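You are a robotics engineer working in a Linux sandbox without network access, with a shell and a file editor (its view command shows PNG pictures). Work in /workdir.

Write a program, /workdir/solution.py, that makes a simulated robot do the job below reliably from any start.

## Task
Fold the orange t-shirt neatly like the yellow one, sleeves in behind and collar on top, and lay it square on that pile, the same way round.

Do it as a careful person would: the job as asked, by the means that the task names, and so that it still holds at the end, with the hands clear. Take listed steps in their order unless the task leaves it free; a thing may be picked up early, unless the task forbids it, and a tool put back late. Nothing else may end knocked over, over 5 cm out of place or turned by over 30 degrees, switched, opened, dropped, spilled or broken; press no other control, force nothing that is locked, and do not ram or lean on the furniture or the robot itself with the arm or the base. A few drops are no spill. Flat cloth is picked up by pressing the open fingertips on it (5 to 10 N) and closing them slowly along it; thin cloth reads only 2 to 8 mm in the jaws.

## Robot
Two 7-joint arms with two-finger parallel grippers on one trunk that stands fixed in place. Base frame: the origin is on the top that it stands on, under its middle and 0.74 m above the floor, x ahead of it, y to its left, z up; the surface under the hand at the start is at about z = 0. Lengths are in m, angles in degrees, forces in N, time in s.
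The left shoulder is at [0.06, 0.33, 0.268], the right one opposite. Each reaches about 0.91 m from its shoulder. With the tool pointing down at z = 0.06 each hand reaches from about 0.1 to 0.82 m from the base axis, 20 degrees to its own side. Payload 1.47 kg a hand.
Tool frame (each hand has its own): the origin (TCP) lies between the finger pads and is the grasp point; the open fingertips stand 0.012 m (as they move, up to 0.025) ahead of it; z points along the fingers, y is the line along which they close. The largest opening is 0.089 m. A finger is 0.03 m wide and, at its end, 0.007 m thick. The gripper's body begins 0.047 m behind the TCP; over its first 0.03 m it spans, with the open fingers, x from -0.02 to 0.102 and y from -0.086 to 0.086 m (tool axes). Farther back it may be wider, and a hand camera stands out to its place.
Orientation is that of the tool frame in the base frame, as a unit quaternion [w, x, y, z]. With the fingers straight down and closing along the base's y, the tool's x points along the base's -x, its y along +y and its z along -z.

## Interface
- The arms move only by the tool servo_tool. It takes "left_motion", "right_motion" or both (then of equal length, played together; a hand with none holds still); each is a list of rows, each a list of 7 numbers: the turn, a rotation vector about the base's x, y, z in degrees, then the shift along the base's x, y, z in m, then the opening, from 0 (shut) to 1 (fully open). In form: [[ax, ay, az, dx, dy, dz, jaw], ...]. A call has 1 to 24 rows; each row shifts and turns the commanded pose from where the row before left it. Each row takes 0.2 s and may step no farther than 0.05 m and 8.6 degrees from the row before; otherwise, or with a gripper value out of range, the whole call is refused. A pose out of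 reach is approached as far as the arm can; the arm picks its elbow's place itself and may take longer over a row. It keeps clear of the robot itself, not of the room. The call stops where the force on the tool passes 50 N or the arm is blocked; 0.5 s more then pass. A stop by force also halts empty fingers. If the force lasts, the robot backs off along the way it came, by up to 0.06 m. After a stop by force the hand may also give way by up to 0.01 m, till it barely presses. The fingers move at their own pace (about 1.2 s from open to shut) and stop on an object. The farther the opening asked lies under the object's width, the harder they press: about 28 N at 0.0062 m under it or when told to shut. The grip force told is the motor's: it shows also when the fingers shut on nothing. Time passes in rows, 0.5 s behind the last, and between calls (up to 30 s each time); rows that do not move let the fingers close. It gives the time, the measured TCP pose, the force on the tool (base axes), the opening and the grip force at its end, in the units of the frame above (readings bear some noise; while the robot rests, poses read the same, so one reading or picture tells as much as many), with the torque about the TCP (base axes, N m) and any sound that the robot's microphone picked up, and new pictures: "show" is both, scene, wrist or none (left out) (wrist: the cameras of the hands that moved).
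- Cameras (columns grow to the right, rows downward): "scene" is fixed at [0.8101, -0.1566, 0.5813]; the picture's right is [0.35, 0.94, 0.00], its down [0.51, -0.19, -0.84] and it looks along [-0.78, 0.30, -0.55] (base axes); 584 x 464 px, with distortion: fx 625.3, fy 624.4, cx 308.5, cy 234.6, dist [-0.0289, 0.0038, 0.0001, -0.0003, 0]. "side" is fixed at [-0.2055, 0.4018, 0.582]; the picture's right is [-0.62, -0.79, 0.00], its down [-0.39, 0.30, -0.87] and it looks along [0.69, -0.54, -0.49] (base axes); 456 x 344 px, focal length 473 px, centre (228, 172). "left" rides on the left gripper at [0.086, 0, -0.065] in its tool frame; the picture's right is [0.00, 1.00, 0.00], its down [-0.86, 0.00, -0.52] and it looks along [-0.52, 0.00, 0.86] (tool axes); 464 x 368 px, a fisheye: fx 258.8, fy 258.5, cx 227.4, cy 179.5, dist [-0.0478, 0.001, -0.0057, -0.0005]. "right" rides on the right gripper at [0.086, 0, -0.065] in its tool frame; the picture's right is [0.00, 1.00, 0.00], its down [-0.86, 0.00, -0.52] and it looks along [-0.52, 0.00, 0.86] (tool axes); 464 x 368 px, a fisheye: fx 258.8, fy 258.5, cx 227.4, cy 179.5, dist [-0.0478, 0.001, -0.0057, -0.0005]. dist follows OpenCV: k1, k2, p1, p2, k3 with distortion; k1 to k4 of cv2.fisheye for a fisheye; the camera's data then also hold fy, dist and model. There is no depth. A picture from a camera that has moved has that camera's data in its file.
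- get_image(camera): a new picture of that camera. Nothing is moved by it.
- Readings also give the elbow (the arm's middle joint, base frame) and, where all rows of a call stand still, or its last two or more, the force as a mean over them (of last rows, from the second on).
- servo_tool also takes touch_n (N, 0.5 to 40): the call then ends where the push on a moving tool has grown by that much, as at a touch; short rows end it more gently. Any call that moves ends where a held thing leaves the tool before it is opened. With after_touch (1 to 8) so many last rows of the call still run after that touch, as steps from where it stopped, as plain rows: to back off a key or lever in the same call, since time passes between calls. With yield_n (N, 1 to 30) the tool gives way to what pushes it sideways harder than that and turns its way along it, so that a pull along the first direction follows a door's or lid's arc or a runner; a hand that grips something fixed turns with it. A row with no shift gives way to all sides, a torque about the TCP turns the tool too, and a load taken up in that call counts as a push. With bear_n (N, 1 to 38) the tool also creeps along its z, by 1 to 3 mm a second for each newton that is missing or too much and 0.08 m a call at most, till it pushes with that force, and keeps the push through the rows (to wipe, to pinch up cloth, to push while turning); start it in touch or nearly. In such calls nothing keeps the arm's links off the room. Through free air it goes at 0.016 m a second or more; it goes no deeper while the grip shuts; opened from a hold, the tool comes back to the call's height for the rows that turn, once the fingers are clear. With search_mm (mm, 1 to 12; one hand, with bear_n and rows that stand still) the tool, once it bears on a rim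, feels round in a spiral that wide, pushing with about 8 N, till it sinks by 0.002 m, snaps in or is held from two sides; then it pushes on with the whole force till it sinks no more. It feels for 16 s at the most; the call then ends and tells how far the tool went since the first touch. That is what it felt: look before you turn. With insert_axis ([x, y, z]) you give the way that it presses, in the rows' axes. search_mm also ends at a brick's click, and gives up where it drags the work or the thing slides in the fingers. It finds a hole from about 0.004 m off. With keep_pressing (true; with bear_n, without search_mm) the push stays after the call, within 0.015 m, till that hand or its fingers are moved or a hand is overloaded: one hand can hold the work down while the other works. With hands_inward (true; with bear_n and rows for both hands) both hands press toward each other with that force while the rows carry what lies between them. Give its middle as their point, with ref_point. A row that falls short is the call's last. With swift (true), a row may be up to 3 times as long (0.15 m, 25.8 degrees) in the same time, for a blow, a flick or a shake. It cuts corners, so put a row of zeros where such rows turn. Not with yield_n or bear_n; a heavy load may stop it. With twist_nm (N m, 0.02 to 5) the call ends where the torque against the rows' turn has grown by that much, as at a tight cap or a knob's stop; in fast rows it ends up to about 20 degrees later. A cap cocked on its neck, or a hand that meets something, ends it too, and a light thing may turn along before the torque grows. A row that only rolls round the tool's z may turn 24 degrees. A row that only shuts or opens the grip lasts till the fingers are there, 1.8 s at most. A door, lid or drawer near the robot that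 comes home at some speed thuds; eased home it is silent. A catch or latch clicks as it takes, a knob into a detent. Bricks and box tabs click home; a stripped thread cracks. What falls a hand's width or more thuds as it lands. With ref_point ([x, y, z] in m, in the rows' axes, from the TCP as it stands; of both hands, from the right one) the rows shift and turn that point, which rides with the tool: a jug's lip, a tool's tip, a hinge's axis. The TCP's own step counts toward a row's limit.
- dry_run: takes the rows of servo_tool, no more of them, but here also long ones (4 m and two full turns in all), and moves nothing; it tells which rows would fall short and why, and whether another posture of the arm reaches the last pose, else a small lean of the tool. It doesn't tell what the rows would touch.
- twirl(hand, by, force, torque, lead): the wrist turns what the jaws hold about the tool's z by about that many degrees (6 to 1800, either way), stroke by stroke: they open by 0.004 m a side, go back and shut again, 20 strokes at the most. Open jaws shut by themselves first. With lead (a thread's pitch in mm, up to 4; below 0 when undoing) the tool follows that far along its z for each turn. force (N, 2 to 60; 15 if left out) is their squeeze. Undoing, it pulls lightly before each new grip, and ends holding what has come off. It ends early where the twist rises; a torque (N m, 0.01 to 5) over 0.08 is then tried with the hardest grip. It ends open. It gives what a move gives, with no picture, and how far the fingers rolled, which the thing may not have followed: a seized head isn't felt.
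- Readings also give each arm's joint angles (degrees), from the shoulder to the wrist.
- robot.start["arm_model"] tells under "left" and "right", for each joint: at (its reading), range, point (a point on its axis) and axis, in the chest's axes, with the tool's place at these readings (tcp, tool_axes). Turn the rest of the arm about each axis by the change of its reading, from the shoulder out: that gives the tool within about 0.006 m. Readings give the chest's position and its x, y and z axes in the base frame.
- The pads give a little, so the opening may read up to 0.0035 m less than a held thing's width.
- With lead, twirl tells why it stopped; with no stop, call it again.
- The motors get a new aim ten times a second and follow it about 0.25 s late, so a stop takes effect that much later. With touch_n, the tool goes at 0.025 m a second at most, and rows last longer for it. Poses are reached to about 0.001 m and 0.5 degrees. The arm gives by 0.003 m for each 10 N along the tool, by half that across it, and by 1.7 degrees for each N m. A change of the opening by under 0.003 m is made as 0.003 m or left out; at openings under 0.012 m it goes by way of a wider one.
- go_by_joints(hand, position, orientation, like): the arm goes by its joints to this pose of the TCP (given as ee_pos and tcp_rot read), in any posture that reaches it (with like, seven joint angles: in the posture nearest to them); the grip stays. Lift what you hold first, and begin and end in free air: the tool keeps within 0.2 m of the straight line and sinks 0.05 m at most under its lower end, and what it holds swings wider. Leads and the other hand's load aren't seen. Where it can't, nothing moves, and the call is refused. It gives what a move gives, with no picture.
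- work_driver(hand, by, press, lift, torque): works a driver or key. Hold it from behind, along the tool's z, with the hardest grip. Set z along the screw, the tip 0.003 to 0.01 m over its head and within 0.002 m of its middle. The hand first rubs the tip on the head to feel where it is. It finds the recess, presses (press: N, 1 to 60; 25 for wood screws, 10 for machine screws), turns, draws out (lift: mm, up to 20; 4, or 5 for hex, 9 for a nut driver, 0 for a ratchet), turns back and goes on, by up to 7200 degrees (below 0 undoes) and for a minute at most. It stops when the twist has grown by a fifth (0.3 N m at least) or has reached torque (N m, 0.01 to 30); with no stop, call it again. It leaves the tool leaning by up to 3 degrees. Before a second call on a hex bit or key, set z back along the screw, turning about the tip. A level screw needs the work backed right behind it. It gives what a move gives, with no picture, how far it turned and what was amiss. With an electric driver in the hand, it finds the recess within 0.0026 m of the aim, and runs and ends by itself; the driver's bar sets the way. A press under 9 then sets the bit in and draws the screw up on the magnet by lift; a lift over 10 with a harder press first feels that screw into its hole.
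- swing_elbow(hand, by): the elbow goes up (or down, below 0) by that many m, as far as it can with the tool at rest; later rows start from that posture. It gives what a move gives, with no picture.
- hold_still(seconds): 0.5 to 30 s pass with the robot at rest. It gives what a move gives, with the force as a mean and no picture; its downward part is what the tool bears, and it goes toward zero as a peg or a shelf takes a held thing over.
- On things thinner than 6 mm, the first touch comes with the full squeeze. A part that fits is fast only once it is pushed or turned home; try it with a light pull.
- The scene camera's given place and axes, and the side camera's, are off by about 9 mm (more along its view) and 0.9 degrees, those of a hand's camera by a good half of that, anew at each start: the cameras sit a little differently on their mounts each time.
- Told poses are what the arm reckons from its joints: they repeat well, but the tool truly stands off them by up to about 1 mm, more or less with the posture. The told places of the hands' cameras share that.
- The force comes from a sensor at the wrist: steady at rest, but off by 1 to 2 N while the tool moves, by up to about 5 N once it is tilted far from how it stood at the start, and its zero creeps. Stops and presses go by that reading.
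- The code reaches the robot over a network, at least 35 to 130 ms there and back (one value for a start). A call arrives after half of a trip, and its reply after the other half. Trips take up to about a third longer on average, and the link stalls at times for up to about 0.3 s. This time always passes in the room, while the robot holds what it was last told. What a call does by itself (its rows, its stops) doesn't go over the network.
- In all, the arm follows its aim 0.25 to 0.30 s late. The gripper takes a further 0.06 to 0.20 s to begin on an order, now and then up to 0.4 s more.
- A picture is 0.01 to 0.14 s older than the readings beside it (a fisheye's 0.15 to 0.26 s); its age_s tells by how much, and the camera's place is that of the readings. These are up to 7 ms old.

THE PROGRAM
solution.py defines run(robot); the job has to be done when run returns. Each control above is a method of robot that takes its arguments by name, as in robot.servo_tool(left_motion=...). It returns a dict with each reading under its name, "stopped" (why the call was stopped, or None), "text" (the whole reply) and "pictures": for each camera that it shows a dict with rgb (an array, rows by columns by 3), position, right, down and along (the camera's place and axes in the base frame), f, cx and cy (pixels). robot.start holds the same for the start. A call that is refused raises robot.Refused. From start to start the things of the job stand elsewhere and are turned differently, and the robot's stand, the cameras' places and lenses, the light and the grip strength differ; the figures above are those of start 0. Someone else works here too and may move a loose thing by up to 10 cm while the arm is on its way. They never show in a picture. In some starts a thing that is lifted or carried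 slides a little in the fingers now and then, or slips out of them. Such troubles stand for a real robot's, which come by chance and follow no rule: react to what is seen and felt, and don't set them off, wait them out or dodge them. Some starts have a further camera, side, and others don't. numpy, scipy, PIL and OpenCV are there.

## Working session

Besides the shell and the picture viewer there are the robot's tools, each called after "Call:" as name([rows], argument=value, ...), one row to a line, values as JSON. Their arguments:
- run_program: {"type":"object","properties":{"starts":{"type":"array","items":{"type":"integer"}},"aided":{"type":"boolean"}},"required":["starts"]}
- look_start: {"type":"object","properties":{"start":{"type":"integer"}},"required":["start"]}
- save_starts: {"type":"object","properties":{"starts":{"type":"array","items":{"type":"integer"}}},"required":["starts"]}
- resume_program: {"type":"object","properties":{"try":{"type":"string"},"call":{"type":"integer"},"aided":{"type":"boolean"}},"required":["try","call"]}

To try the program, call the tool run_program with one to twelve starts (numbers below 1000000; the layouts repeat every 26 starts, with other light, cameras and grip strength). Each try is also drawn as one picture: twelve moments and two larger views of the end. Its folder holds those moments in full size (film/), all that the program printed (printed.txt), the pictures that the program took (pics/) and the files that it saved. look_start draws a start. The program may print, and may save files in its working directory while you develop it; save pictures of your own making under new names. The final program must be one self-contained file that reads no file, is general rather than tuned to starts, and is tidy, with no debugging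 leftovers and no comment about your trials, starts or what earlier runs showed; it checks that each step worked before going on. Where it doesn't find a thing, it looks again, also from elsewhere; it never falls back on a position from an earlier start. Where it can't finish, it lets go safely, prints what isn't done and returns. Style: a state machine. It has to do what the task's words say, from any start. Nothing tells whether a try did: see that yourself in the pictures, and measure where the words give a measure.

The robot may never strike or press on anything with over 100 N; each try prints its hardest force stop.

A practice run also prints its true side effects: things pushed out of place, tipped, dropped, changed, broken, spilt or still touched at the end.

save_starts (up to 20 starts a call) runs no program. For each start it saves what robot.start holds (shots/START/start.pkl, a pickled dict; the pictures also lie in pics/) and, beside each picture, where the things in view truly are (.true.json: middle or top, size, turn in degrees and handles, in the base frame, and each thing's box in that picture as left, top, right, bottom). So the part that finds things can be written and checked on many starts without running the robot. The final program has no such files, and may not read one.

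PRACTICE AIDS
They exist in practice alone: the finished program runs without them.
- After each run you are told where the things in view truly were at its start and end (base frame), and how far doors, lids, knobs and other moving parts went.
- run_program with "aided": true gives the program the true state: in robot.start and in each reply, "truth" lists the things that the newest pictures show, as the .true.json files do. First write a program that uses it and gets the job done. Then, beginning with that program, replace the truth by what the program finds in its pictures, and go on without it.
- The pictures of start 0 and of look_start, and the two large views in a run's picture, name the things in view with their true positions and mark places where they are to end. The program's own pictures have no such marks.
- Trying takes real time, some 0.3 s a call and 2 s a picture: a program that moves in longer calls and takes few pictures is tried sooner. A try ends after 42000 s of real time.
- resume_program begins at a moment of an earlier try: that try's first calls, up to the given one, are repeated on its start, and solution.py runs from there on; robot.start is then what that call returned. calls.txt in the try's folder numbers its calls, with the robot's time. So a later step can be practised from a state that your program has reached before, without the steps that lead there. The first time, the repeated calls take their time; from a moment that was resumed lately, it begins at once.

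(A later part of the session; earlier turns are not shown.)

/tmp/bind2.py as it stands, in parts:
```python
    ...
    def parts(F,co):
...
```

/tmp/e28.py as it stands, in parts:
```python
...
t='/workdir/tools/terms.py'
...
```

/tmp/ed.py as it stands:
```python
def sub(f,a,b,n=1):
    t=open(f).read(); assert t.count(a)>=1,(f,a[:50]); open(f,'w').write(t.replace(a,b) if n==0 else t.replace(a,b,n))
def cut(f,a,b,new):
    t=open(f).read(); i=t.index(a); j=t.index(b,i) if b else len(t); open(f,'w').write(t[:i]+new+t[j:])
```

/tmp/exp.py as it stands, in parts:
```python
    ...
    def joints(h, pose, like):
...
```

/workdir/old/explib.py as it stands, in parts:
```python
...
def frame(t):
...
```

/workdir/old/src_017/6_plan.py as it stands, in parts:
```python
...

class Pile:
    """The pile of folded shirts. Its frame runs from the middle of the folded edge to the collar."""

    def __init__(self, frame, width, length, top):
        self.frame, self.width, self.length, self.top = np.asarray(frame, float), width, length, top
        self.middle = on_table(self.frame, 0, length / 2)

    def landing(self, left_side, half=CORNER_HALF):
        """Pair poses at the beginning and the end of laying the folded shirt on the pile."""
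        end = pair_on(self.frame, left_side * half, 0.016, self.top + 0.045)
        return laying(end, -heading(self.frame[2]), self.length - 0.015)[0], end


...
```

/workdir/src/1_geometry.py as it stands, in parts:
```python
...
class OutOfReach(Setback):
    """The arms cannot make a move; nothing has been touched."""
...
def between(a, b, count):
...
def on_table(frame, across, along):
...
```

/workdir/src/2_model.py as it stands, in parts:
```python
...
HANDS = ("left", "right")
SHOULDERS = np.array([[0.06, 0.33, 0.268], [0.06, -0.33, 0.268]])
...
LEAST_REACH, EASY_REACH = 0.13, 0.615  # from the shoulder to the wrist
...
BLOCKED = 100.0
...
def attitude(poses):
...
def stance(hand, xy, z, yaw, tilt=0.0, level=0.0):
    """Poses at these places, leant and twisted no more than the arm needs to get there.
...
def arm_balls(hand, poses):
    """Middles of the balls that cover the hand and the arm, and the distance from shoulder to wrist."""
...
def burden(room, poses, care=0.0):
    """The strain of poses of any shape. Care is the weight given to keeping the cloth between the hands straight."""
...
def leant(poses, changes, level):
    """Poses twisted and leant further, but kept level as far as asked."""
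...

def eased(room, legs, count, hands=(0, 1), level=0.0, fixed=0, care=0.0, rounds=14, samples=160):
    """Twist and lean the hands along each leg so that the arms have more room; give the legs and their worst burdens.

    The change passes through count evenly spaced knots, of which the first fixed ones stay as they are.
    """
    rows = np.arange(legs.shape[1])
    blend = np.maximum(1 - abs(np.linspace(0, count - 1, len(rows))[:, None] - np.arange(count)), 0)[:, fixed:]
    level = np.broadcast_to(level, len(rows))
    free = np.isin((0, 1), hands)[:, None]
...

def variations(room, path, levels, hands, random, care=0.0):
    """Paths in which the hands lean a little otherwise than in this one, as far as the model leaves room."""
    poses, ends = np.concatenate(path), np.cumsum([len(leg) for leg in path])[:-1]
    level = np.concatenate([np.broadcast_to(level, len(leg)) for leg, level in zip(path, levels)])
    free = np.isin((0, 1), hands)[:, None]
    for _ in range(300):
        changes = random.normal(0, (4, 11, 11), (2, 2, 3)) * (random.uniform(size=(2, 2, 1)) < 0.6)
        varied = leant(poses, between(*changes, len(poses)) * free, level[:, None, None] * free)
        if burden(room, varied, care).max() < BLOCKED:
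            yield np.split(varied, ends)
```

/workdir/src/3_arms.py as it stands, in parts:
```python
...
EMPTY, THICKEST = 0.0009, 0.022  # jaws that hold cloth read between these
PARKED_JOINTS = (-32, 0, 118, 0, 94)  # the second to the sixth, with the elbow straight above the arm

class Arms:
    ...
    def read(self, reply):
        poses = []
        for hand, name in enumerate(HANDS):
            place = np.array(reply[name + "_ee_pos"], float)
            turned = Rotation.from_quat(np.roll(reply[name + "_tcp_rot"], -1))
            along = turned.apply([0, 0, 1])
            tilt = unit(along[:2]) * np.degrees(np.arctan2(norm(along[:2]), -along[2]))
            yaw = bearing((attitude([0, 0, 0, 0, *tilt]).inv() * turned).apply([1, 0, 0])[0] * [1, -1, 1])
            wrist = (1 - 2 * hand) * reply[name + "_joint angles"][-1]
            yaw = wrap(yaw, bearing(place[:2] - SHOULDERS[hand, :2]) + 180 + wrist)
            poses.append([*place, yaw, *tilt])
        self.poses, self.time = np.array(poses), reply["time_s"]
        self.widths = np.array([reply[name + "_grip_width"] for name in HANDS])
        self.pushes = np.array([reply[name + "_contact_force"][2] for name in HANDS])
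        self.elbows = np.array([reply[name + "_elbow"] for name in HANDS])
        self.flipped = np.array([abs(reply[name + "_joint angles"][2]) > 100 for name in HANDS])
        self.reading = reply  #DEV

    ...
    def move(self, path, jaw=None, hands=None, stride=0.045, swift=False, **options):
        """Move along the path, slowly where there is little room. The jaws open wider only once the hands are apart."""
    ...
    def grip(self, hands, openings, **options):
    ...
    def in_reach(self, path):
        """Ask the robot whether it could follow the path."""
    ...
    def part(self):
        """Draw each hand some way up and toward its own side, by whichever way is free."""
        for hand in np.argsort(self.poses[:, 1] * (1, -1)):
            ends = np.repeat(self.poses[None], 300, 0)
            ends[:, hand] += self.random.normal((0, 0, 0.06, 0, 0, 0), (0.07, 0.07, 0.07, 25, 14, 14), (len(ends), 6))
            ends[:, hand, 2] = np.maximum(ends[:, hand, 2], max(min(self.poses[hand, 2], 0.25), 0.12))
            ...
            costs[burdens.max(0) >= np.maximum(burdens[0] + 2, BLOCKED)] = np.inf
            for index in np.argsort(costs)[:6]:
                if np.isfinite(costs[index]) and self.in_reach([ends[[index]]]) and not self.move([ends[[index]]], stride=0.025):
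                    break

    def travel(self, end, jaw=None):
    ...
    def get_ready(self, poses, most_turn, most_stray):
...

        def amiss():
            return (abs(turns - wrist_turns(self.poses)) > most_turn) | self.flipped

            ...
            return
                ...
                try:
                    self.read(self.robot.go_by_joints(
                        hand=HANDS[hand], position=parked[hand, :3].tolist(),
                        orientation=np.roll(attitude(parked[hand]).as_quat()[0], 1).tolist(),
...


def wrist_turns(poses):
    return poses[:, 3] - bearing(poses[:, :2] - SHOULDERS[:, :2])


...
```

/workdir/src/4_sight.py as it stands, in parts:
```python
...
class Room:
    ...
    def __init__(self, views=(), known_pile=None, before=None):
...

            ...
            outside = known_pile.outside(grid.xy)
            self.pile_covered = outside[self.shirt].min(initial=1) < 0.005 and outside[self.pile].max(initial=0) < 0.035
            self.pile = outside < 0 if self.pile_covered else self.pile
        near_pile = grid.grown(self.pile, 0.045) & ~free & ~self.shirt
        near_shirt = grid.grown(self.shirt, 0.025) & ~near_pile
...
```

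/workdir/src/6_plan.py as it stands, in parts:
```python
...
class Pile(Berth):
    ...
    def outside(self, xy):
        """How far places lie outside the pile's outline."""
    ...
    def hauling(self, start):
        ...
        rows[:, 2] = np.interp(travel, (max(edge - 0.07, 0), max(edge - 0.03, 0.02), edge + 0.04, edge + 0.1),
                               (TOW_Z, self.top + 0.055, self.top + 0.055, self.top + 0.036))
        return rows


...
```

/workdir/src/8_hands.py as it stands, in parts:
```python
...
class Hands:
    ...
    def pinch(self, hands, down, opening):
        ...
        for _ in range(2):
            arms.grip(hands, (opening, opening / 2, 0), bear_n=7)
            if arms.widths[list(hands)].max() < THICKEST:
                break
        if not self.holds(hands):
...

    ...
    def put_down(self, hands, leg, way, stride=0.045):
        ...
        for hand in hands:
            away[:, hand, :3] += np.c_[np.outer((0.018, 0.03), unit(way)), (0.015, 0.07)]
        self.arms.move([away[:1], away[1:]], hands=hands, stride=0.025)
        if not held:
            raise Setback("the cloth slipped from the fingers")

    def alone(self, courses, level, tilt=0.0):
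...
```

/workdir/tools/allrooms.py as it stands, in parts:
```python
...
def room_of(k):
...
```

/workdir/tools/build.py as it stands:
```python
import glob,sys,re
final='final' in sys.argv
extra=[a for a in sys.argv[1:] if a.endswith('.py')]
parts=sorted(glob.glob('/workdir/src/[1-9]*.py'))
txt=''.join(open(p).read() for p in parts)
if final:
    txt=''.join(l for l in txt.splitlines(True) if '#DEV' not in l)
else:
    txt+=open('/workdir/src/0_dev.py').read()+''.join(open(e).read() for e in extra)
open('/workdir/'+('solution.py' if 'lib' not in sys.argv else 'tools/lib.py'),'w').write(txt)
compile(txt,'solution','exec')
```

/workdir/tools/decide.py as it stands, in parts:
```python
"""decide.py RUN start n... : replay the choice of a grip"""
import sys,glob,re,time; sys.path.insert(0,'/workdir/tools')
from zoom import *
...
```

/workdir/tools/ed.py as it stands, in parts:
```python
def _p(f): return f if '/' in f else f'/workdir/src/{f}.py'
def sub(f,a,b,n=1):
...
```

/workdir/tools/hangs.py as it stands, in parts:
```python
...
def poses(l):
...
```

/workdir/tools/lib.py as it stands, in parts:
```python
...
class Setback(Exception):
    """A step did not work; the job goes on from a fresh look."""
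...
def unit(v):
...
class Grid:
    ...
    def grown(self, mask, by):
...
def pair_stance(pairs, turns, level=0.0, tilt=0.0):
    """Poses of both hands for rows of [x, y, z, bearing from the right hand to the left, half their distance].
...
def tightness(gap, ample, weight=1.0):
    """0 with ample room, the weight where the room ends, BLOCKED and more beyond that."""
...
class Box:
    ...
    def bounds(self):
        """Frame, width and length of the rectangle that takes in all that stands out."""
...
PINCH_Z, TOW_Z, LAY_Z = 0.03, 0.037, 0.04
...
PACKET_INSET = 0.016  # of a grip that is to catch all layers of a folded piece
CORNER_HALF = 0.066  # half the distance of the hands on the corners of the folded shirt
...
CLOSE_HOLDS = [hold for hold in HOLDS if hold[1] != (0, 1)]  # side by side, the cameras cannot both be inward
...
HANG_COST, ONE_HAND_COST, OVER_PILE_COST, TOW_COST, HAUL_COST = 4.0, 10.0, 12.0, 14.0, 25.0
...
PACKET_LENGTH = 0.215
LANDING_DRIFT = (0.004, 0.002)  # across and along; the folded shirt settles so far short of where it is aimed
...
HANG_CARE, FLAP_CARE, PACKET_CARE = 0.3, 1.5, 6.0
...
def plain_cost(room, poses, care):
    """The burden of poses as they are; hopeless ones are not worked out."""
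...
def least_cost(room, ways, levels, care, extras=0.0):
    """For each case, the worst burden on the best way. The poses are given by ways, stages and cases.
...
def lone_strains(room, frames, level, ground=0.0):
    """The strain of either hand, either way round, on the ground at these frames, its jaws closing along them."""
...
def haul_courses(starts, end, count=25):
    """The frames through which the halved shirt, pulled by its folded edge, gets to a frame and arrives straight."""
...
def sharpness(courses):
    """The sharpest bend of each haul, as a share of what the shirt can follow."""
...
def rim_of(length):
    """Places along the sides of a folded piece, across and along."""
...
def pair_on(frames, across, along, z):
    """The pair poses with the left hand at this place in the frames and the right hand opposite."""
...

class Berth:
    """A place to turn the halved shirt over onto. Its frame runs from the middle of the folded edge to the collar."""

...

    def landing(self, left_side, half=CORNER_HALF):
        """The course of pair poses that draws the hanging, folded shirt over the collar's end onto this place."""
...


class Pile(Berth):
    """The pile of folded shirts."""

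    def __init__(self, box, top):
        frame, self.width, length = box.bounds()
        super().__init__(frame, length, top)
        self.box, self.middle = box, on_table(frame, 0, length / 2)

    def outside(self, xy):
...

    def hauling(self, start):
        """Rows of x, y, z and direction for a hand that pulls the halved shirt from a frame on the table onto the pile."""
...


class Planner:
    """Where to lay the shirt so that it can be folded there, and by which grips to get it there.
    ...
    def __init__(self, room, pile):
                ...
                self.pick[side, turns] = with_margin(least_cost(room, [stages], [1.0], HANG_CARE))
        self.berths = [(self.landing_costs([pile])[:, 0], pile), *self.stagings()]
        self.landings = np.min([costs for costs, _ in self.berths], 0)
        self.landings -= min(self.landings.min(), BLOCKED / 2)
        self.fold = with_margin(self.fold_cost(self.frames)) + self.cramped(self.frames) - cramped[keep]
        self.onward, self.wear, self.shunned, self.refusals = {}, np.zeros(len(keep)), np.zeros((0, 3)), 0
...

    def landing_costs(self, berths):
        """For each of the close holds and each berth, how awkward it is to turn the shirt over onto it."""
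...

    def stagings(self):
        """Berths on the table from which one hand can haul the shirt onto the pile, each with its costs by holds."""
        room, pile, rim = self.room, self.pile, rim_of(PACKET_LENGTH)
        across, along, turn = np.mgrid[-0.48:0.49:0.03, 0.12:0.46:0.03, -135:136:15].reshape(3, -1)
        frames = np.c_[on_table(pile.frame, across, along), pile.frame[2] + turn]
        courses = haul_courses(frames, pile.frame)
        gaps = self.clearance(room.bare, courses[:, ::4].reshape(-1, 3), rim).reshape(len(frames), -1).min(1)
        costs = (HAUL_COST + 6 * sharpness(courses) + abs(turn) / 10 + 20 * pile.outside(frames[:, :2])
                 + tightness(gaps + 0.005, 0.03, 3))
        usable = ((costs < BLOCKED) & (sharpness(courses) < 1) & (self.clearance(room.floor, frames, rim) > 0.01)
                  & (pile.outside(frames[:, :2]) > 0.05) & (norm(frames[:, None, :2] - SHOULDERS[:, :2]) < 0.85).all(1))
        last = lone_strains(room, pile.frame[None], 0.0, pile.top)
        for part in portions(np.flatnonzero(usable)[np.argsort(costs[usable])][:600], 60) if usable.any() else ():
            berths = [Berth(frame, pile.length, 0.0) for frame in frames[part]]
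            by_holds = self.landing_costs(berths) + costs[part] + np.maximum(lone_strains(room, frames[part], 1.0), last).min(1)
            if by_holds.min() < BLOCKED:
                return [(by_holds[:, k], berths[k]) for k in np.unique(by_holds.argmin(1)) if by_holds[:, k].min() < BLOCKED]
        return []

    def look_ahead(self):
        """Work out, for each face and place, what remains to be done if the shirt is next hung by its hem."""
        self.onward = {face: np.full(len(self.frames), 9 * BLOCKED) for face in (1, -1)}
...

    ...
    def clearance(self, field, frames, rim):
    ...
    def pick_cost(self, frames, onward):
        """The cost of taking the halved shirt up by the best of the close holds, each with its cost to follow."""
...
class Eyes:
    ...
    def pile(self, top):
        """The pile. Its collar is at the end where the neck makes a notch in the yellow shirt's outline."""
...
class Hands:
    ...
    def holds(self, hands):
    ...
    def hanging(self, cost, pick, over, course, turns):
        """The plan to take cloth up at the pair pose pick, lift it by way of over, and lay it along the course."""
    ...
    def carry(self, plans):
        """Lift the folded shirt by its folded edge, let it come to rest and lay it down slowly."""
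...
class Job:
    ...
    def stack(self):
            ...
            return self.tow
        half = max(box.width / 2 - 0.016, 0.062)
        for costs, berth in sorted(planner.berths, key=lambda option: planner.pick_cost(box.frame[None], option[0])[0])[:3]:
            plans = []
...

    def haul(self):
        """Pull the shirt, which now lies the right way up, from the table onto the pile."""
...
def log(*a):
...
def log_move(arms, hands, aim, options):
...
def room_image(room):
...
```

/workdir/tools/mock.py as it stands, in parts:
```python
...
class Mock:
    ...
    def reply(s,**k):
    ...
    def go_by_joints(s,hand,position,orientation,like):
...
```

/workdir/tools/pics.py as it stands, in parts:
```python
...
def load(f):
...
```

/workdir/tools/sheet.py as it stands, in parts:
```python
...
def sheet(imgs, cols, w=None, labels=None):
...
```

```bash
cd /workdir && cat tools/ed.py; cat > /tmp/e32.py <<'E'
import sys; sys.path.insert(0,'/workdir/tools')
from ed import *
import re
def between_(f,a,b,new):
    p='/workdir/src/'+f; t=open(p).read(); i=t.index(a); j=t.index(b,i); open(p,'w').write(t[:i]+new+t[j:])
def rep(f,a,b):
    p='/workdir/src/'+f; t=open(p).read(); assert t.count(a)==1,(f,a,t.count(a)); open(p,'w').write(t.replace(a,b))
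between_('2_model.py','def eased(room','def variations(','''def eased(room, leg, level, blend, hands, care, rounds=14, samples=160):
    """Twist and lean the hands along a leg so that the arms have more room; blend gives each row's share of each change."""
    free = np.isin((0, 1), hands)[:, None]

    def varied(changes, rows=slice(None)):
        return leant(leg[rows], np.einsum("nk,...khc->...nhc", blend[rows], changes) * free, level[rows, None, None] * free)

    random = np.random.default_rng(0)
    best = middle = np.zeros((blend.shape[1], 2, 3))
    spread, probes = np.full_like(best, 18.0), np.linspace(0, len(leg) - 1, 6).round().astype(int)
    for _ in range(rounds if burden(room, leg, care).max() > 1.2 else 0):
        probes = np.union1d(probes, np.argmax(burden(room, varied(best), care)))
        tries = np.r_[[best], np.clip(middle + spread * random.standard_normal((samples, *best.shape)), -45, 45)]
        burdens = burden(room, varied(tries, probes), care)
        costs = burdens.max(1) + burdens.mean(1) + ((tries * free / [30, 60, 60]) ** 2).sum((2, 3)).mean(1)
        elite = tries[np.argsort(costs)[:samples // 10 + 2]]
        best, middle, spread = elite[0], elite.mean(0), 0.6 * elite.std(0) + 0.4 * spread
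    return varied(best)


def eased_path(room, legs, levels, hands=(0, 1), start=None, care=0.0):
    """Ease legs one after another, each together with the first row of the next; give them and the worst burden."""
    levels = [np.broadcast_to(level, len(leg)) for leg, level in zip(legs, levels)]
    path, worst = [], 0.0
    for index, rows in enumerate(map(len, legs)):
        leg, level = (np.concatenate(parts[index:index + 2])[:rows + 1] for parts in (legs, levels))
        progress = np.minimum(np.arange(len(leg)) / (rows - 1), 1)[:, None]
        blend = np.c_[1 - progress, progress]
        if start is not None:
            leg[..., 3:] += (1 - progress[:, None]) * (start - leg[0])[:, 3:]
            blend = np.maximum(1 - abs(2 * progress - (1, 2)), 0)
        leg = eased(room, leg, level, blend, hands, care)
        path.append(leg[:rows])
        worst, start = max(worst, burden(room, leg, care).max()), leg[-1]
        if worst >= BLOCKED:
            break
    return path, worst


''')
# pile moved under the shirt
rep('4_sight.py','''            self.pile_covered = outside[self.shirt].min(initial=1) < 0.005 and outside[self.pile].max(initial=0) < 0.035
            self.pile = outside < 0 if self.pile_covered else self.pile
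''','''            if outside[self.shirt].min(initial=1) < 0.005 and outside[self.pile].max(initial=0) < 0.035:
                self.pile, self.pile_covered = outside < 0, True
            elif (grid.grown(self.shirt, 0.02) & self.pile).any() and self.pile.sum() < 0.7 * (outside < 0).sum():
                self.pile, self.pile_covered = self.pile | (outside < 0), True  # it has been moved, and may be anywhere between
''')
# overstretched arm
rep('3_arms.py','''        self.flipped = np.array([abs(reply[name + "_joint angles"][2]) > 100 for name in HANDS])
''','''        self.joints = np.array([reply[name + "_joint angles"] for name in HANDS], float)
''')
rep('3_arms.py','''> most_turn) | self.flipped''','''> most_turn) | (abs(self.joints[:, 2]) > 100)''')
between_('3_arms.py','''                try:
                    self.read(self.robot.go_by_joints(''','''

def wrist_turns''','''                self.set_joints(hand, parked[hand], [-side * bearings[hand], *PARKED_JOINTS, side * (turns[hand] - 180)])

    def set_joints(self, hand, pose, like):
        """Bring one arm by its joints to a pose, in a posture like these joint angles, if it can get there."""
        try:
            self.read(self.robot.go_by_joints(hand=HANDS[hand], position=pose[:3].tolist(), like=np.array(like).tolist(),
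                                              orientation=np.roll(attitude(pose).as_quat()[0], 1).tolist()))
            log_move(self, [hand], np.array([pose, pose]), ["joints"])  #DEV
        except self.robot.Refused:
            log("joints refused", __import__("sys").exc_info()[1])  #DEV
            pass
''')
rep('3_arms.py','''            for index in np.argsort(costs)[:6]:
                if np.isfinite(costs[index]) and self.in_reach([ends[[index]]]) and not self.move([ends[[index]]], stride=0.025):
                    break
''','''            ends = ends[np.argsort(costs)[:min(np.isfinite(costs).sum(), 6)]]
            if not any(self.in_reach([end[None]]) and not self.move([end[None]], stride=0.025) for end in ends):
                self.bend(hand)

    def bend(self, hand):
        """Draw an arm back by its joints if it is stretched so straight that the servo would bend it the wrong way."""
        lack = BENT_ELBOW - self.joints[hand, 3]
        if lack > 35:
            x, y, z, yaw, *tilt = self.poses[hand]
            xy = (x, y) + 0.06 * unit(SHOULDERS[hand, :2] - (x, y))
            self.set_joints(hand, stance(hand, xy, z + 0.05, yaw, np.array(tilt))[0],
                            self.joints[hand] + lack * np.array([0, -0.55, 0, 1, 0, -0.45, 0]))
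''')
rep('3_arms.py','''PARKED_JOINTS = (''','''BENT_ELBOW = 80.0  # a fourth joint that is well clear of straight
PARKED_JOINTS = (''')
rep('8_hands.py','''(0.015, 0.07)]
''','''(0.015, 0.07)]
            last = away[1, hand]
            if arm_balls(hand, last[None])[1][0] > EASY_REACH + 0.015:
                last[4:] = stance(hand, last[:2], last[2], last[3], last[4:])[0, 4:]
''')
rep('8_hands.py','''            arms.grip(hands, (opening, opening / 2, 0), bear_n=7)
            if arms.widths[list(hands)].max() < THICKEST:
''','''            if arms.grip(hands, (opening, opening / 2, 0), bear_n=7):
                raise Setback("the fingers were stopped as they closed")
            if arms.widths[list(hands)].max() < THICKEST:
''')
rep('6_plan.py','self.top + 0.055, self.top + 0.036))','self.top + 0.055, self.top + 0.043))')
E
python /tmp/e32.py; cat runs/02[4-9]*/log.txt runs/03*/log.txt | grep bear_n | grep -c stopped;  cat runs/02[4-9]*/log.txt runs/03*/log.txt | grep bear_n | grep stopped | cut -c1-260 | head; for d in 028_start192 029_start212 031_start238; do awk '/STATE haul/,/STATE check/' runs/$d/log.txt | grep -A4 bear_n | cut -c1-100; done
```

```text
def _p(f): return f if '/' in f else f'/workdir/src/{f}.py'
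def sub(f,a,b,n=1):
    f=_p(f); t=open(f).read(); assert t.count(a)>=1,(f,a[:50]); open(f,'w').write(t.replace(a,b) if n==0 else t.replace(a,b,n))
def cut(f,a,b,new):
    f=_p(f); t=open(f).read(); i=t.index(a); j=t.index(b,i) if b else len(t); open(f,'w').write(t[:i]+new+t[j:])
1
  mv t=722 stopped in row 2 (left hand): the force on the tool passed its limit at 107 N (the readings are from after the stop); the commanded pose is now the measured one bear_n | l [159, 48, 29, 243, -9, -16] f[2, 1, 2] w17.6 e[1, 30, 56] j[15, -12, 58, 166,
  mv t=440  bear_n | r [525, -349, 34, 334, 13, -6] f[0, 1, 8] w5.2 e[19, -35, 54] j[-12, 15, 8, 140
  mv t=445  | r [424, -606, 36, 304, 6, -6] f[1, 0, 1] w4.1 e[15, -41, 54] j[-44, 14, 7, 139, -8, 19
  mv t=451  | r [203, -581, 89, 235, 3, -1] f[1, 0, 0] w4.1 e[3, -27, 56] j[-60, -23, -1, 165, 2, 35
  mv t=453  | r [111, -493, 74, 216, -5, 18] f[2, -1, 2] w4.1 e[2, -24, 55] j[-70, -29, -4, 170, -2,
  mv t=455  | r [111, -493, 74, 216, -5, 18] f[0, 1, 2] w31.3 e[2, -24, 55] j[-70, -30, -4, 170, -2,
--
  mv t=961  bear_n | r [503, -393, 32, 144, 2, -1] f[1, 0, 7] w6.4 e[18, -38, 54] j[-28, 16, 19, 135
  mv t=966  | r [343, -615, 34, 126, 0, 0] f[2, 0, 2] w4.9 e[13, -40, 55] j[-51, 9, 5, 143, -2, 27, 
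  mv t=972  | r [138, -516, 77, 62, -1, 10] f[2, -3, 5] w4.3 e[2, -23, 54] j[-69, -32, 0, 172, 3, 50
  mv t=974  | r [88, -468, 78, 57, -4, 25] f[4, -4, 9] w4.3 e[3, -23, 55] j[-76, -30, -5, 170, -2, 6
  mv t=976  | r [88, -467, 80, 57, -4, 25] f[0, 0, 2] w31.6 e[3, -23, 55] j[-76, -31, -5, 170, -2, 6
  mv t=457  bear_n | l [541, -178, 32, 38, 17, 12] f[0, 0, 7] w4.3 e[26, 13, 35] j[41, 64, 23, 56, -
  mv t=462  | l [143, 102, 433, 135, 0, 2] f[1, 0, 0] w4.1 e[-12, 36, 50] j[17, -47, 25, 114, 18, 11
  mv t=465 stopped in row 13 (right hand): the force on the tool changed by as much as was asked; th
  mv t=466  | l [127, 118, 433, 135, 0, 1] f[2, -1, 0] w4.1 e[-13, 37, 49] j[19, -51, 24, 116, 18, 1
taut 0.133
--
  mv t=507  bear_n | l [388, 208, 27, 72, 1, 0] f[1, 1, 8] w2.4 e[12, 32, 56] j[-9, 3, 29, 154, -4, 
  mv t=512  | l [172, -96, 496, 152, 3, -36] f[1, 1, -1] w2.4 e[-14, 27, 48] j[-8, -52, 39, 110, 60,
  mv t=516 stopped in row 18 (right hand): the force on the tool changed by as much as was asked; th
  mv t=517  | l [146, -75, 496, 152, 3, -36] f[2, 0, -1] w2.4 e[-16, 29, 47] j[-4, -56, 34, 114, 59,
taut 0.103
--
  mv t=571  bear_n | l [551, 155, 27, 61, -1, -1] f[0, 1, 6] w3.2 e[25, 32, 50] j[-4, 30, 24, 116, -
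  mv t=575  | l [567, -5, 496, 75, 20, -15] f[1, 1, 0] w2.8 e[17, 29, 54] j[7, 15, 34, 65, -8, 78, -
  mv t=577  touch_n | l [571, 12, 495, 75, 20, -15] f[0, 0, 0] w2.8 e[17, 29, 54] j[4, 13, 33, 68, -
taut 0.146
  mv t=582  | l [176, 116, 41, 74, 0, 3] f[1, 0, 0] w2.8 e[-3, 34, 55] j[28, -24, 44, 171, 28, 32, -
--
  mv t=633  bear_n | l [176, 121, 28, 173, -3, 0] f[1, 1, 3] w2.4 e[-2, 32, 55] j[22, -21, 47, 172, 
  mv t=635  | l [143, 3, 40, 161, -5, 0] f[1, 1, 0] w2.4 e[6, 28, 56] j[11, -2, 64, 155, 16, 28, 41]
  mv t=637  | l [142, 3, 40, 161, -5, 0] f[1, 0, 0] w31.6 e[6, 28, 56] j[11, -2, 64, 155, 15, 28, 43
  mv t=638  | l [135, -26, 110, 161, -5, 0] f[1, 1, 0] w31.6 e[0, 30, 56] j[18, -16, 59, 146, 26, 46
STATE fold_side 638.2
--
  mv t=684  bear_n | l [388, -257, 29, 159, 0, 0] f[1, 2, 7] w3.6 e[24, 12, 39] j[44, 57, 27, 69, -2
  mv t=686  | l [426, -112, 38, 164, -11, -12] f[0, 0, 0] w3.6 e[27, 25, 46] j[13, 41, 37, 104, -10,
  mv t=689  | l [426, -112, 38, 164, -11, -12] f[0, 0, 0] w30.4 e[27, 25, 46] j[13, 41, 37, 104, -10
  mv t=690  | l [434, -82, 106, 164, -11, -12] f[1, 0, 0] w30.4 e[24, 28, 50] j[4, 32, 43, 107, -6, 
STATE halve 690.2
--
  mv t=722 stopped in row 2 (left hand): the force on the tool passed its limit at 107 N (the readin
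  mv t=726  | l [506, -61, 51, 244, 5, -19] f[1, 0, 0] w0.0 e[24, 25, 49] j[18, 32, 22, 115, 4, 20, 
  mv t=728  | l [506, -61, 51, 244, 5, -19] f[1, 1, 0] w30.8 e[24, 25, 49] j[18, 32, 22, 115, 4, 20,
  mv t=730  | l [535, -70, 121, 244, 5, -19] f[0, 1, 0] w30.8 e[23, 26, 50] j[16, 28, 24, 106, 3, 32
SETBACK the cloth slipped from the fingers 
--
  mv t=777  bear_n | l [323, -15, 32, 127, 4, -5] f[0, 0, 7] w6.0 e[18, 28, 54] j[8, 17, 42, 140, -2
  mv t=781  | l [400, 329, 437, 135, 3, -4] f[1, 0, -1] w4.3 e[-2, 31, 56] j[-10, -26, 5, 108, 6, 95
  mv t=784 stopped in row 10 (right hand): the force on the tool changed by as much as was asked; th
  mv t=785  | l [389, 343, 437, 135, 3, -4] f[2, 0, 0] w4.3 e[-3, 31, 55] j[-11, -27, 4, 109, 6, 96,
taut 0.123
--
  mv t=834  bear_n | l [140, 91, 32, 185, 9, 0] f[0, 0, 7] w4.3 e[-1, 35, 56] j[42, -20, 43, 174, 13
  mv t=839  | l [524, 214, 499, 105, 3, -9] f[1, 0, 0] w2.4 e[14, 30, 55] j[43, 8, -40, 65, 14, 105,
  mv t=841 stopped in row 9 (left hand): the force on the tool changed by as much as was asked; the 
  mv t=842  | l [522, 228, 499, 105, 3, -9] f[1, -1, 0] w2.4 e[14, 31, 55] j[43, 6, -40, 67, 14, 105
taut 0.091
--
  mv t=893  bear_n | l [434, 54, 27, 35, -2, -1] f[0, 1, 7] w4.1 e[21, 29, 52] j[6, 22, 29, 129, -16
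  mv t=899  | l [123, -103, 493, 142, -17, -31] f[1, 0, 0] w4.1 e[-9, 29, 52] j[-2, -38, 40, 105, 60
  mv t=900  | l [110, -120, 491, 147, -19, -34] f[1, 0, 0] w4.1 e[-9, 29, 52] j[-2, -39, 42, 106, 64
  mv t=902 stopped in row 9 (right hand): the force on the tool changed by as much as was asked; the
  mv t=903  | l [99, -112, 491, 147, -19, -34] f[2, -1, 0] w4.1 e[-10, 30, 52] j[0, -41, 40, 108, 64
--
  mv t=955  bear_n | l [144, 10, 27, 133, -2, 2] f[0, 2, 8] w3.2 e[-1, 25, 55] j[-17, -16, 98, 154, 
  mv t=960  | l [591, 14, 497, 60, 20, -18] f[1, 0, 0] w2.8 e[18, 30, 54] j[1, 16, 37, 66, -6, 75, -
  mv t=962 stopped in row 11 (left hand): the force on the tool changed by as much as was asked; the
  mv t=963  | l [600, 31, 496, 60, 20, -18] f[0, -2, 0] w2.8 e[18, 30, 54] j[-1, 16, 36, 66, -5, 75,
taut 0.128
--
  mv t=1004  bear_n | l [240, 233, 30, 41, -14, -13] f[2, 0, 6] w2.4 e[2, 31, 56] j[-1, -18, 20, 172
  mv t=1010  | l [183, 141, 498, 97, -4, -1] f[1, 0, 0] w2.4 e[-10, 26, 51] j[-14, -46, 26, 99, 24, 
  mv t=1013  | l [123, -73, 497, 150, -10, -12] f[1, 0, 0] w2.4 e[-8, 18, 48] j[-37, -51, 45, 84, 64
  mv t=1015  touch_n | l [111, -65, 496, 150, -10, -12] f[3, -1, 0] w2.4 e[-9, 18, 48] j[-34, -52, 4
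taut 0.148
--
  mv t=1065  bear_n | l [573, 140, 27, 248, 0, 0] f[1, 0, 6] w3.2 e[26, 31, 49] j[0, 33, 22, 110, -1
  mv t=1068  | l [464, 206, 36, 234, 17, -10] f[1, 0, 0] w2.8 e[16, 33, 55] j[-20, 11, 34, 154, 3, -
  mv t=1069  | l [464, 206, 36, 234, 17, -10] f[1, 1, 0] w30.8 e[16, 33, 55] j[-20, 11, 34, 154, 3, 
  mv t=1071  | l [438, 222, 106, 234, 17, -10] f[1, 0, 0] w30.8 e[4, 25, 55] j[-41, -19, 62, 155, 56
STATE fold_side 1070.7
--
  mv t=1098  bear_n | l [343, 300, 28, 226, -5, -5] f[2, -1, 7] w4.8 e[8, 32, 56] j[-14, -6, 18, 162
  mv t=1101  | l [453, 231, 37, 245, -17, 10] f[1, 0, 0] w2.8 e[22, 33, 52] j[-7, 22, 24, 123, -16, 
  mv t=1103  | l [453, 231, 37, 245, -17, 10] f[1, 0, 0] w30.8 e[22, 33, 52] j[-7, 22, 24, 123, -16,
  mv t=1104  | l [478, 214, 108, 245, -17, 10] f[1, 0, 0] w30.8 e[20, 32, 53] j[-5, 19, 25, 114, -12
STATE halve 1104.4
--
  mv t=1134  bear_n | l [412, 273, 29, 145, 5, -3] f[-4, 4, 7] w2.4 e[12, 32, 56] j[7, 2, 2, 157, 9,
  mv t=1139  | l [210, -62, 49, 148, 3, -5] f[1, 0, 1] w2.4 e[13, 26, 55] j[19, 11, 48, 144, -23, 24
  mv t=1140  | l [210, -61, 49, 148, 3, -5] f[1, 0, 0] w31.2 e[13, 26, 55] j[19, 11, 48, 144, -23, 2
  mv t=1142  | l [195, -87, 118, 148, 3, -5] f[1, 1, 0] w31.2 e[7, 28, 56] j[16, 0, 57, 139, -2, 35,
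STATE stack 1141.5
--
  mv t=1178  bear_n | l [416, 3, 32, 151, -10, 6] f[1, 0, 8] w7.1 e[22, 24, 50] j[25, 28, 18, 113, -
  mv t=1183  | l [559, -91, 250, 179, 22, -24] f[-6, 1, 0] w6.4 e[17, 26, 54] j[24, 16, 17, 107, 0, 
  mv t=1190  | l [558, -332, 41, 162, 49, -37] f[-12, 2, 3] w6.4 e[16, 5, 28] j[78, 80, -42, 67, 10,
  mv t=1193  | l [550, -338, 45, 161, 49, -38] f[0, 1, 0] w31.2 e[15, 5, 28] j[79, 79, -42, 67, 10, 
  mv t=1194  | l [570, -354, 108, 162, 50, -36] f[1, 1, 0] w31.2 e[16, 5, 30] j[77, 76, -43, 61, 10,
--
  mv t=1232  bear_n | r [509, -365, 33, 332, 10, -5] f[-1, 2, 8] w6.4 e[18, -36, 54] j[-18, 14, 12, 
  mv t=1238  | r [393, -614, 36, 303, 4, -4] f[0, 2, 0] w6.0 e[14, -41, 54] j[-46, 12, 6, 141, -5, 2
  mv t=1243  | r [182, -559, 76, 249, 1, -1] f[1, 0, 4] w5.6 e[2, -25, 55] j[-63, -27, 1, 171, 2, 34
  mv t=1245  | r [113, -492, 76, 238, -5, 17] f[1, 1, 3] w5.2 e[3, -23, 55] j[-72, -31, 0, 171, 0, 5
  mv t=1247  | r [113, -491, 76, 238, -5, 17] f[-1, 3, 2] w31.2 e[3, -23, 55] j[-72, -31, 0, 171, 0,
--
  mv t=1821  bear_n | r [546, -347, 36, 335, 24, -11] f[0, 3, 7] w6.9 e[20, -37, 53] j[-22, 18, 16, 
  mv t=1826  | r [427, -598, 37, 307, 11, -11] f[1, 2, 3] w6.4 e[13, -43, 54] j[-62, 14, 22, 143, -3
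  mv t=1832  | r [201, -578, 90, 246, 4, -2] f[0, 2, 0] w6.0 e[8, -24, 55] j[-85, -27, 27, 167, 25, 
  mv t=1835  | r [104, -485, 78, 225, -5, 20] f[3, -1, 11] w6.0 e[10, -22, 54] j[-97, -32, 26, 170, 
  mv t=1837  | r [104, -486, 80, 225, -5, 20] f[-2, 3, 3] w31.2 e[10, -21, 54] j[-97, -33, 26, 170, 
```

```bash
cd /workdir && cat > /tmp/e33.py <<'E'
import sys; sys.path.insert(0,'/workdir/tools')
from ed import *
sub('6_plan','self.top + 0.043','self.top + 0.044')
cut('6_plan','        self.berths = [(self.landing_costs([pile])','        self.fold = with_margin','''        self.direct = np.concatenate([least_cost(room, [stages], [0.0] * 3, PACKET_CARE) for stages in landing_stages(pile, [pile.frame])])
        self.berths = self.stagings()
        self.landings = np.min([self.direct, *(costs + HAUL_COST * (self.direct.min() < BLOCKED) for costs, _ in self.berths)], 0)
        self.landings -= min(self.landings.min(), BLOCKED / 2)
''')
cut('6_plan','    def landing_costs(self','    def look_ahead','''    def stagings(self):
        """Roomy berths on the table from which one hand can haul the shirt onto the pile, each with its costs by holds."""
        room, pile, rim = self.room, self.pile, rim_of(PACKET_LENGTH)
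        frames = np.mgrid[0.12:0.65:0.035, -0.42:0.43:0.035, -135:136:15].reshape(3, -1).T + (0, 0, pile.frame[2])
        frames = frames[(self.clearance(room.floor, frames, rim) > 0.025) & (pile.outside(frames[:, :2]) > 0.05)]
        courses = haul_courses(frames, pile.frame)
        gaps = self.clearance(room.bare, courses[:, ::4].reshape(-1, 3), rim).reshape(len(frames), 7).min(1)
        costs = (10 * sharpness(courses) + abs(np.diff(courses[..., 2])).sum(1) / 20 + 15 * pile.outside(frames[:, :2])
                 + tightness(gaps + 0.005, 0.03, 3) + tightness(self.clearance(room.floor, frames, rim) - 0.025, 0.04, 4))
        best = np.argsort(costs)[:900]
        best = best[(costs[best] < BLOCKED) & (sharpness(courses[best]) < 1)]
        if not len(best):
            return []
        frames = frames[best]
        pulls = np.maximum(lone_strains(room, frames, 1.0), lone_strains(room, pile.frame[None], 0.0, pile.top)).min(1)
        by_holds = costs[best] + pulls + np.array([4 * plain_cost(room, stages, PACKET_CARE).max(0)
                                                   for stages in landing_stages(Berth(None, pile.length, 0.0), frames)])
        return [(by_holds[:, k], Berth(frames[k], pile.length, 0.0))
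                for k in np.unique(by_holds.argmin(1)) if by_holds[:, k].min() < BLOCKED]

''')
cut('6_plan','class Berth:','class Pile(','''def landing(frames, top, left_side, half=CORNER_HALF):
    """The course of pair poses that draws the hanging, folded shirt over the collar's end into these frames."""
    beyond = PACKET_LENGTH + 0.045
    places = np.r_[[(beyond, PACKET_LENGTH + 0.035)], between((beyond, PACKET_LENGTH + 0.02), (0.062, 0.042), 9), [(0.029, 0.032)]]
    aims = np.concatenate([on_table(frames, *LANDING_DRIFT), frames[..., 2:]], -1)
    return np.array([pair_on(aims, left_side * half, along, max(top + z, LAY_Z)) for along, z in places])


def landing_stages(frames, top):
    """For each of the close holds, the poses that decide whether the shirt can be turned over into these frames."""
    return [np.array([pair_stance(pairs, turns) for pairs in landing(frames, top, -side)[[-1, 0, 6]]]) for side, turns in CLOSE_HOLDS]


''')
sub('6_plan','''class Pile(Berth):
    """The pile of folded shirts."""

    def __init__(self, box, top):
        frame, self.width, length = box.bounds()
        super().__init__(frame, length, top)
        self.box, self.middle = box, on_table(frame, 0, length / 2)
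''','''class Pile:
    """The pile of folded shirts. Its frame runs from the middle of the folded edge to the collar."""

    def __init__(self, box, top):
        self.frame, self.width, self.length = box.bounds()
        self.box, self.top, self.middle = box, top, on_table(self.frame, 0, self.length / 2)
''')
sub('6_plan','''        self.direct = np.concatenate([least_cost(room, [stages], [0.0] * 3, PACKET_CARE) for stages in landing_stages(pile, [pile.frame])])
''','''        self.direct = np.concatenate([least_cost(room, [stages], [0.0] * 3, PACKET_CARE)
                                      for stages in landing_stages(pile.frame[None], pile.top)])
''')
sub('6_plan','''np.array([4 * plain_cost(room, stages, PACKET_CARE).max(0)
                                                   for stages in landing_stages(Berth(None, pile.length, 0.0), frames)])
        return [(by_holds[:, k], Berth(frames[k], pile.length, 0.0))
                for k in np.unique(by_holds.argmin(1)) if by_holds[:, k].min() < BLOCKED]''','''[4 * plain_cost(room, stages, PACKET_CARE).max(0) for stages in landing_stages(frames, 0.0)]
        return [(by_holds[:, k], frames[k]) for k in np.unique(by_holds.argmin(1)) if by_holds[:, k].min() < BLOCKED]''')
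cut('9_job','''        half = max(box.width / 2 - 0.016, 0.062)
''','    def haul(self)','''        if planner.pick_cost(box.frame[None], planner.direct)[0] < BLOCKED and not self.stuck:
            try:
                self.turn_over(box, planner.direct, self.pile.frame, self.pile.top)
                return self.check
            except OutOfReach:
                if self.towings < 2:
                    raise
        for costs, berth in sorted(planner.berths, key=lambda option: planner.pick_cost(box.frame[None], option[0])[0])[:3]:
            try:
                self.turn_over(box, costs, berth, 0.0)
                return self.haul
            except OutOfReach:
                continue
        raise OutOfReach("the arms cannot bring the folded shirt to the pile")

    def turn_over(self, box, costs, frame, top):
        """Carry the halved shirt into a frame at this height, by the best of the close holds, which have these costs."""
        half, plans = max(box.width / 2 - 0.016, 0.062), []
        for cost, (side, turns) in zip(costs, CLOSE_HOLDS):
            course = landing(frame, top, -side, half)
            pick, over = (pair_on(box.frame, side * half, *place) for place in ((PACKET_INSET, PINCH_Z + 0.006), (0.09, course[0, 2])))
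            plans.append(self.hands.hanging(min(cost, BLOCKED) / 2, pick, over, course, turns))
        self.hands.carry(plans)
        self.piece, self.setbacks = frame, 0

''')
E
python /tmp/e33.py; cat src/1_geometry.py | sed -n 1,90p; grep -h "^hang packet" runs/031*/log.txt | head -5 | cut -c1-150; python - <<'E'
import pickle,glob,numpy as np
print([round(pickle.load(open(sorted(glob.glob(d+'/s*_look.pkl'))[0],'rb'))['pile'][2],3) for d in sorted(glob.glob('/workdir/runs/031*'))])
E
```

```text
"""Spread the crumpled orange t-shirt, fold it like the yellow one and lay it on that pile.

A pose of a hand is [x, y, z, yaw, tilt_x, tilt_y]: the fingers point down, turned by yaw (at 0 the
camera is toward -x), and then swing toward the tilt vector by its length. A frame on the table is
[x, y, direction]; places in it are given across (to the left) and along. Metres and degrees.
"""
import itertools

import cv2
import numpy as np
from scipy import interpolate, ndimage, optimize
from scipy.spatial.transform import Rotation


class Setback(Exception):
    """A step did not work; the job goes on from a fresh look."""


class OutOfReach(Setback):
    """The arms cannot make a move; nothing has been touched."""


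# ------------------------------------------------------------------------------------ geometry

def norm(v):
    return np.linalg.norm(v, axis=-1)


def unit(v):
    return v / (norm(v)[..., None] + 1e-12)


def heading(angle):
    return np.stack([np.cos(np.radians(angle)), np.sin(np.radians(angle))], -1)


def bearing(v):
    return np.degrees(np.arctan2(v[..., 1], v[..., 0]))


def wrap(angle, middle=0.0):
    return (angle - middle + 180) % 360 - 180 + middle


def between(a, b, count):
    return np.linspace(np.asarray(a, float), np.asarray(b, float), count)


def portions(rows, most):
    return np.array_split(rows, len(rows) // most + 1)


def raised(pose, by):
    return pose + np.eye(pose.shape[-1])[2] * by


def on_table(frame, across, along):
    frame = np.asarray(frame, float)
    return (frame[..., :2] + np.asarray(across)[..., None] * heading(frame[..., 2] + 90)
            + np.asarray(along)[..., None] * heading(frame[..., 2]))


def in_frame(frame, xy):
    frame = np.asarray(frame, float)
    offset = xy - frame[..., :2]
    return (offset * heading(frame[..., 2] + 90)).sum(-1), (offset * heading(frame[..., 2])).sum(-1)


class Grid:
    """A raster over a part of the table, x down its rows and y along its columns."""

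    def __init__(self, low, high, cell):
        self.low, self.cell = np.asarray(low, float), cell
        self.xy = np.stack(np.meshgrid(*(np.arange(a, b, cell) for a, b in zip(low, high)), indexing="ij"), -1)

    def read(self, field, xy):
        index = np.moveaxis((np.asarray(xy) - self.low) / self.cell, -1, 0)
        return ndimage.map_coordinates(field, index.reshape(2, -1), order=1, mode="nearest").reshape(index.shape[1:])

    def distance(self, mask):
        """Distance to the mask, below zero inside it."""
        outside, inside = (cv2.distanceTransform(m.astype(np.uint8), cv2.DIST_L2, cv2.DIST_MASK_PRECISE)
                           for m in (~mask, mask))
        return np.clip(np.where(mask, 0.5 - inside, outside - 0.5) * self.cell, -1, 1)

    def grown(self, mask, by):
        return self.distance(mask) < by

    def opened(self, mask, by):
        return self.grown(self.grown(mask, -by), by) & mask
hang packet pick [0.283 0.071 0.426 0.046] start [  0.541  -0.292   0.299 109.488   0.073] end [  0.314  -0.372   0.072 109.488   0.073] (0, 0)
hang packet pick [0.441 0.222 0.403 0.093] start [  0.263   0.027   0.292 170.82    0.067] end [  0.3     0.258   0.071 170.82    0.067] (0, 0)
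hang packet pick [0.488 0.355 0.457 0.216] start [  0.263   0.027   0.292 170.82    0.071] end [  0.3     0.258   0.071 170.82    0.071] (0, 0)
hang packet pick [0.254 0.046 0.385 0.024] start [ 0.435 -0.408  0.293 95.269  0.066] end [ 0.202 -0.429  0.071 95.269  0.066] (0, 0)
hang packet pick [0.233 0.124 0.353 0.058] start [ 0.435 -0.408  0.293 95.269  0.068] end [ 0.202 -0.429  0.071 95.269  0.068] (0, 0)
[np.float64(0.229), np.float64(0.224), np.float64(0.223), np.float64(0.227), np.float64(0.224), np.float64(0.229), np.float64(0.224), np.float64(0.227), np.float64(0.227), np.float64(0.222), np.float64(0.228), np.float64(0.233)]
```

```bash
cd /workdir && python - <<'E'
import sys; sys.path.insert(0,'/workdir/tools')
from ed import *
sub('6_plan','PACKET_LENGTH + 0.045','PACKET_LENGTH + 0.051')
sub('6_plan','PACKET_LENGTH + 0.035','PACKET_LENGTH + 0.041')
sub('6_plan','PACKET_LENGTH + 0.02)','PACKET_LENGTH + 0.026)')
E
python tools/build.py lib; cat > /tmp/st.py <<'E'
import sys,time; sys.path.insert(0,'/workdir/tools')
from allrooms import *
from sheet import sheet
np.set_printoptions(precision=2,suppress=True,linewidth=200)
ims=[];L=[int(a) for a in sys.argv[1:]]
for k in L:
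    r,p=room_of(k)
    P=Planner.__new__(Planner); P.room,P.pile=r,p
    t=time.time(); B=P.stagings(); print(k,'%.1fs'%(time.time()-t))
    im=cv2.resize(room_image(r),None,fx=2,fy=2); px=lambda xy:((xy-r.grid.low)/.0025)[...,::-1].astype(np.int32)
    for i,(c,f) in enumerate(sorted(B,key=lambda b:b[0].min())):
        print('  ',f,c.min().round(),(c<100).sum(),sharpness(haul_courses(f,p.frame)).round(2))
        if i<3:
            cv2.polylines(im,[px(on_table(f,np.array([1,1,-1,-1])*.085,np.array([0,1,1,0])*.215))],1,(0,0,255) if i==0 else (255,0,0)); cv2.polylines(im,[px(p.hauling(f)[:,:2])],0,(0,0,255) if i==0 else (255,0,0))
    ims.append(im);
cv2.imwrite('/workdir/view/a.png',sheet(ims,3,520,L))
E
python /tmp/st.py 4 10 21 22 14 1
```

```text
4 0.1s
10 0.2s
   [ 0.33  0.04 77.1 ] 21.0 2 [0.8]
   [ 0.4  0.  77.1] 21.0 1 [0.46]
   [ 0.36  0.   77.1 ] 22.0 2 [0.63]
   [  0.47   0.07 152.1 ] 23.0 5 [0.82]
   [  0.47   0.11 167.1 ] 24.0 5 [1.]
   [  0.51   0.18 167.1 ] 26.0 5 [0.91]
   [  0.44   0.   137.1 ] 26.0 3 [0.75]
   [  0.44   0.04 137.1 ] 28.0 3 [0.67]
   [ 0.33  0.21 62.1 ] 31.0 1 [0.67]
   [ 0.33  0.07 47.1 ] 40.0 1 [0.92]
21 0.2s
   [  0.36   0.21 -30.97] 11.0 4 [0.29]
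   [ 0.4   0.21 -0.97] 15.0 3 [0.51]
   [ 0.36  0.21 -0.97] 15.0 3 [0.51]
   [   0.33    0.21 -135.97] 17.0 2 [0.4]
   [  0.33   0.25 -60.97] 17.0 3 [0.11]
   [  0.3    0.25 -45.97] 18.0 3 [0.45]
   [   0.33    0.21 -120.97] 18.0 2 [0.29]
   [   0.4     0.21 -120.97] 25.0 2 [0.65]
   [  0.33   0.25 -75.97] 25.0 3 [0.03]
22 0.1s
   [  0.4    0.18 -24.37] 20.0 3 [0.83]
   [0.44 0.14 5.63] 23.0 2 [0.86]
   [ 0.4   0.18 -9.37] 23.0 2 [0.97]
   [  0.23   0.14 -54.37] 27.0 3 [0.83]
14 0.1s
   [ 0.54 -0.1  15.31] 14.0 1 [0.39]
   [ 0.54 -0.1   0.31] 21.0 2 [0.5]
   [ 0.58 -0.14 30.31] 23.0 1 [0.64]
   [  0.44   0.07 180.31] 32.0 1 [0.92]
   [  0.47   0.04 180.31] 32.0 1 [0.96]
   [ 0.61 -0.14 60.31] 45.0 1 [0.93]
   [  0.4    0.07 165.31] 60.0 1 [0.99]
1 0.1s
```

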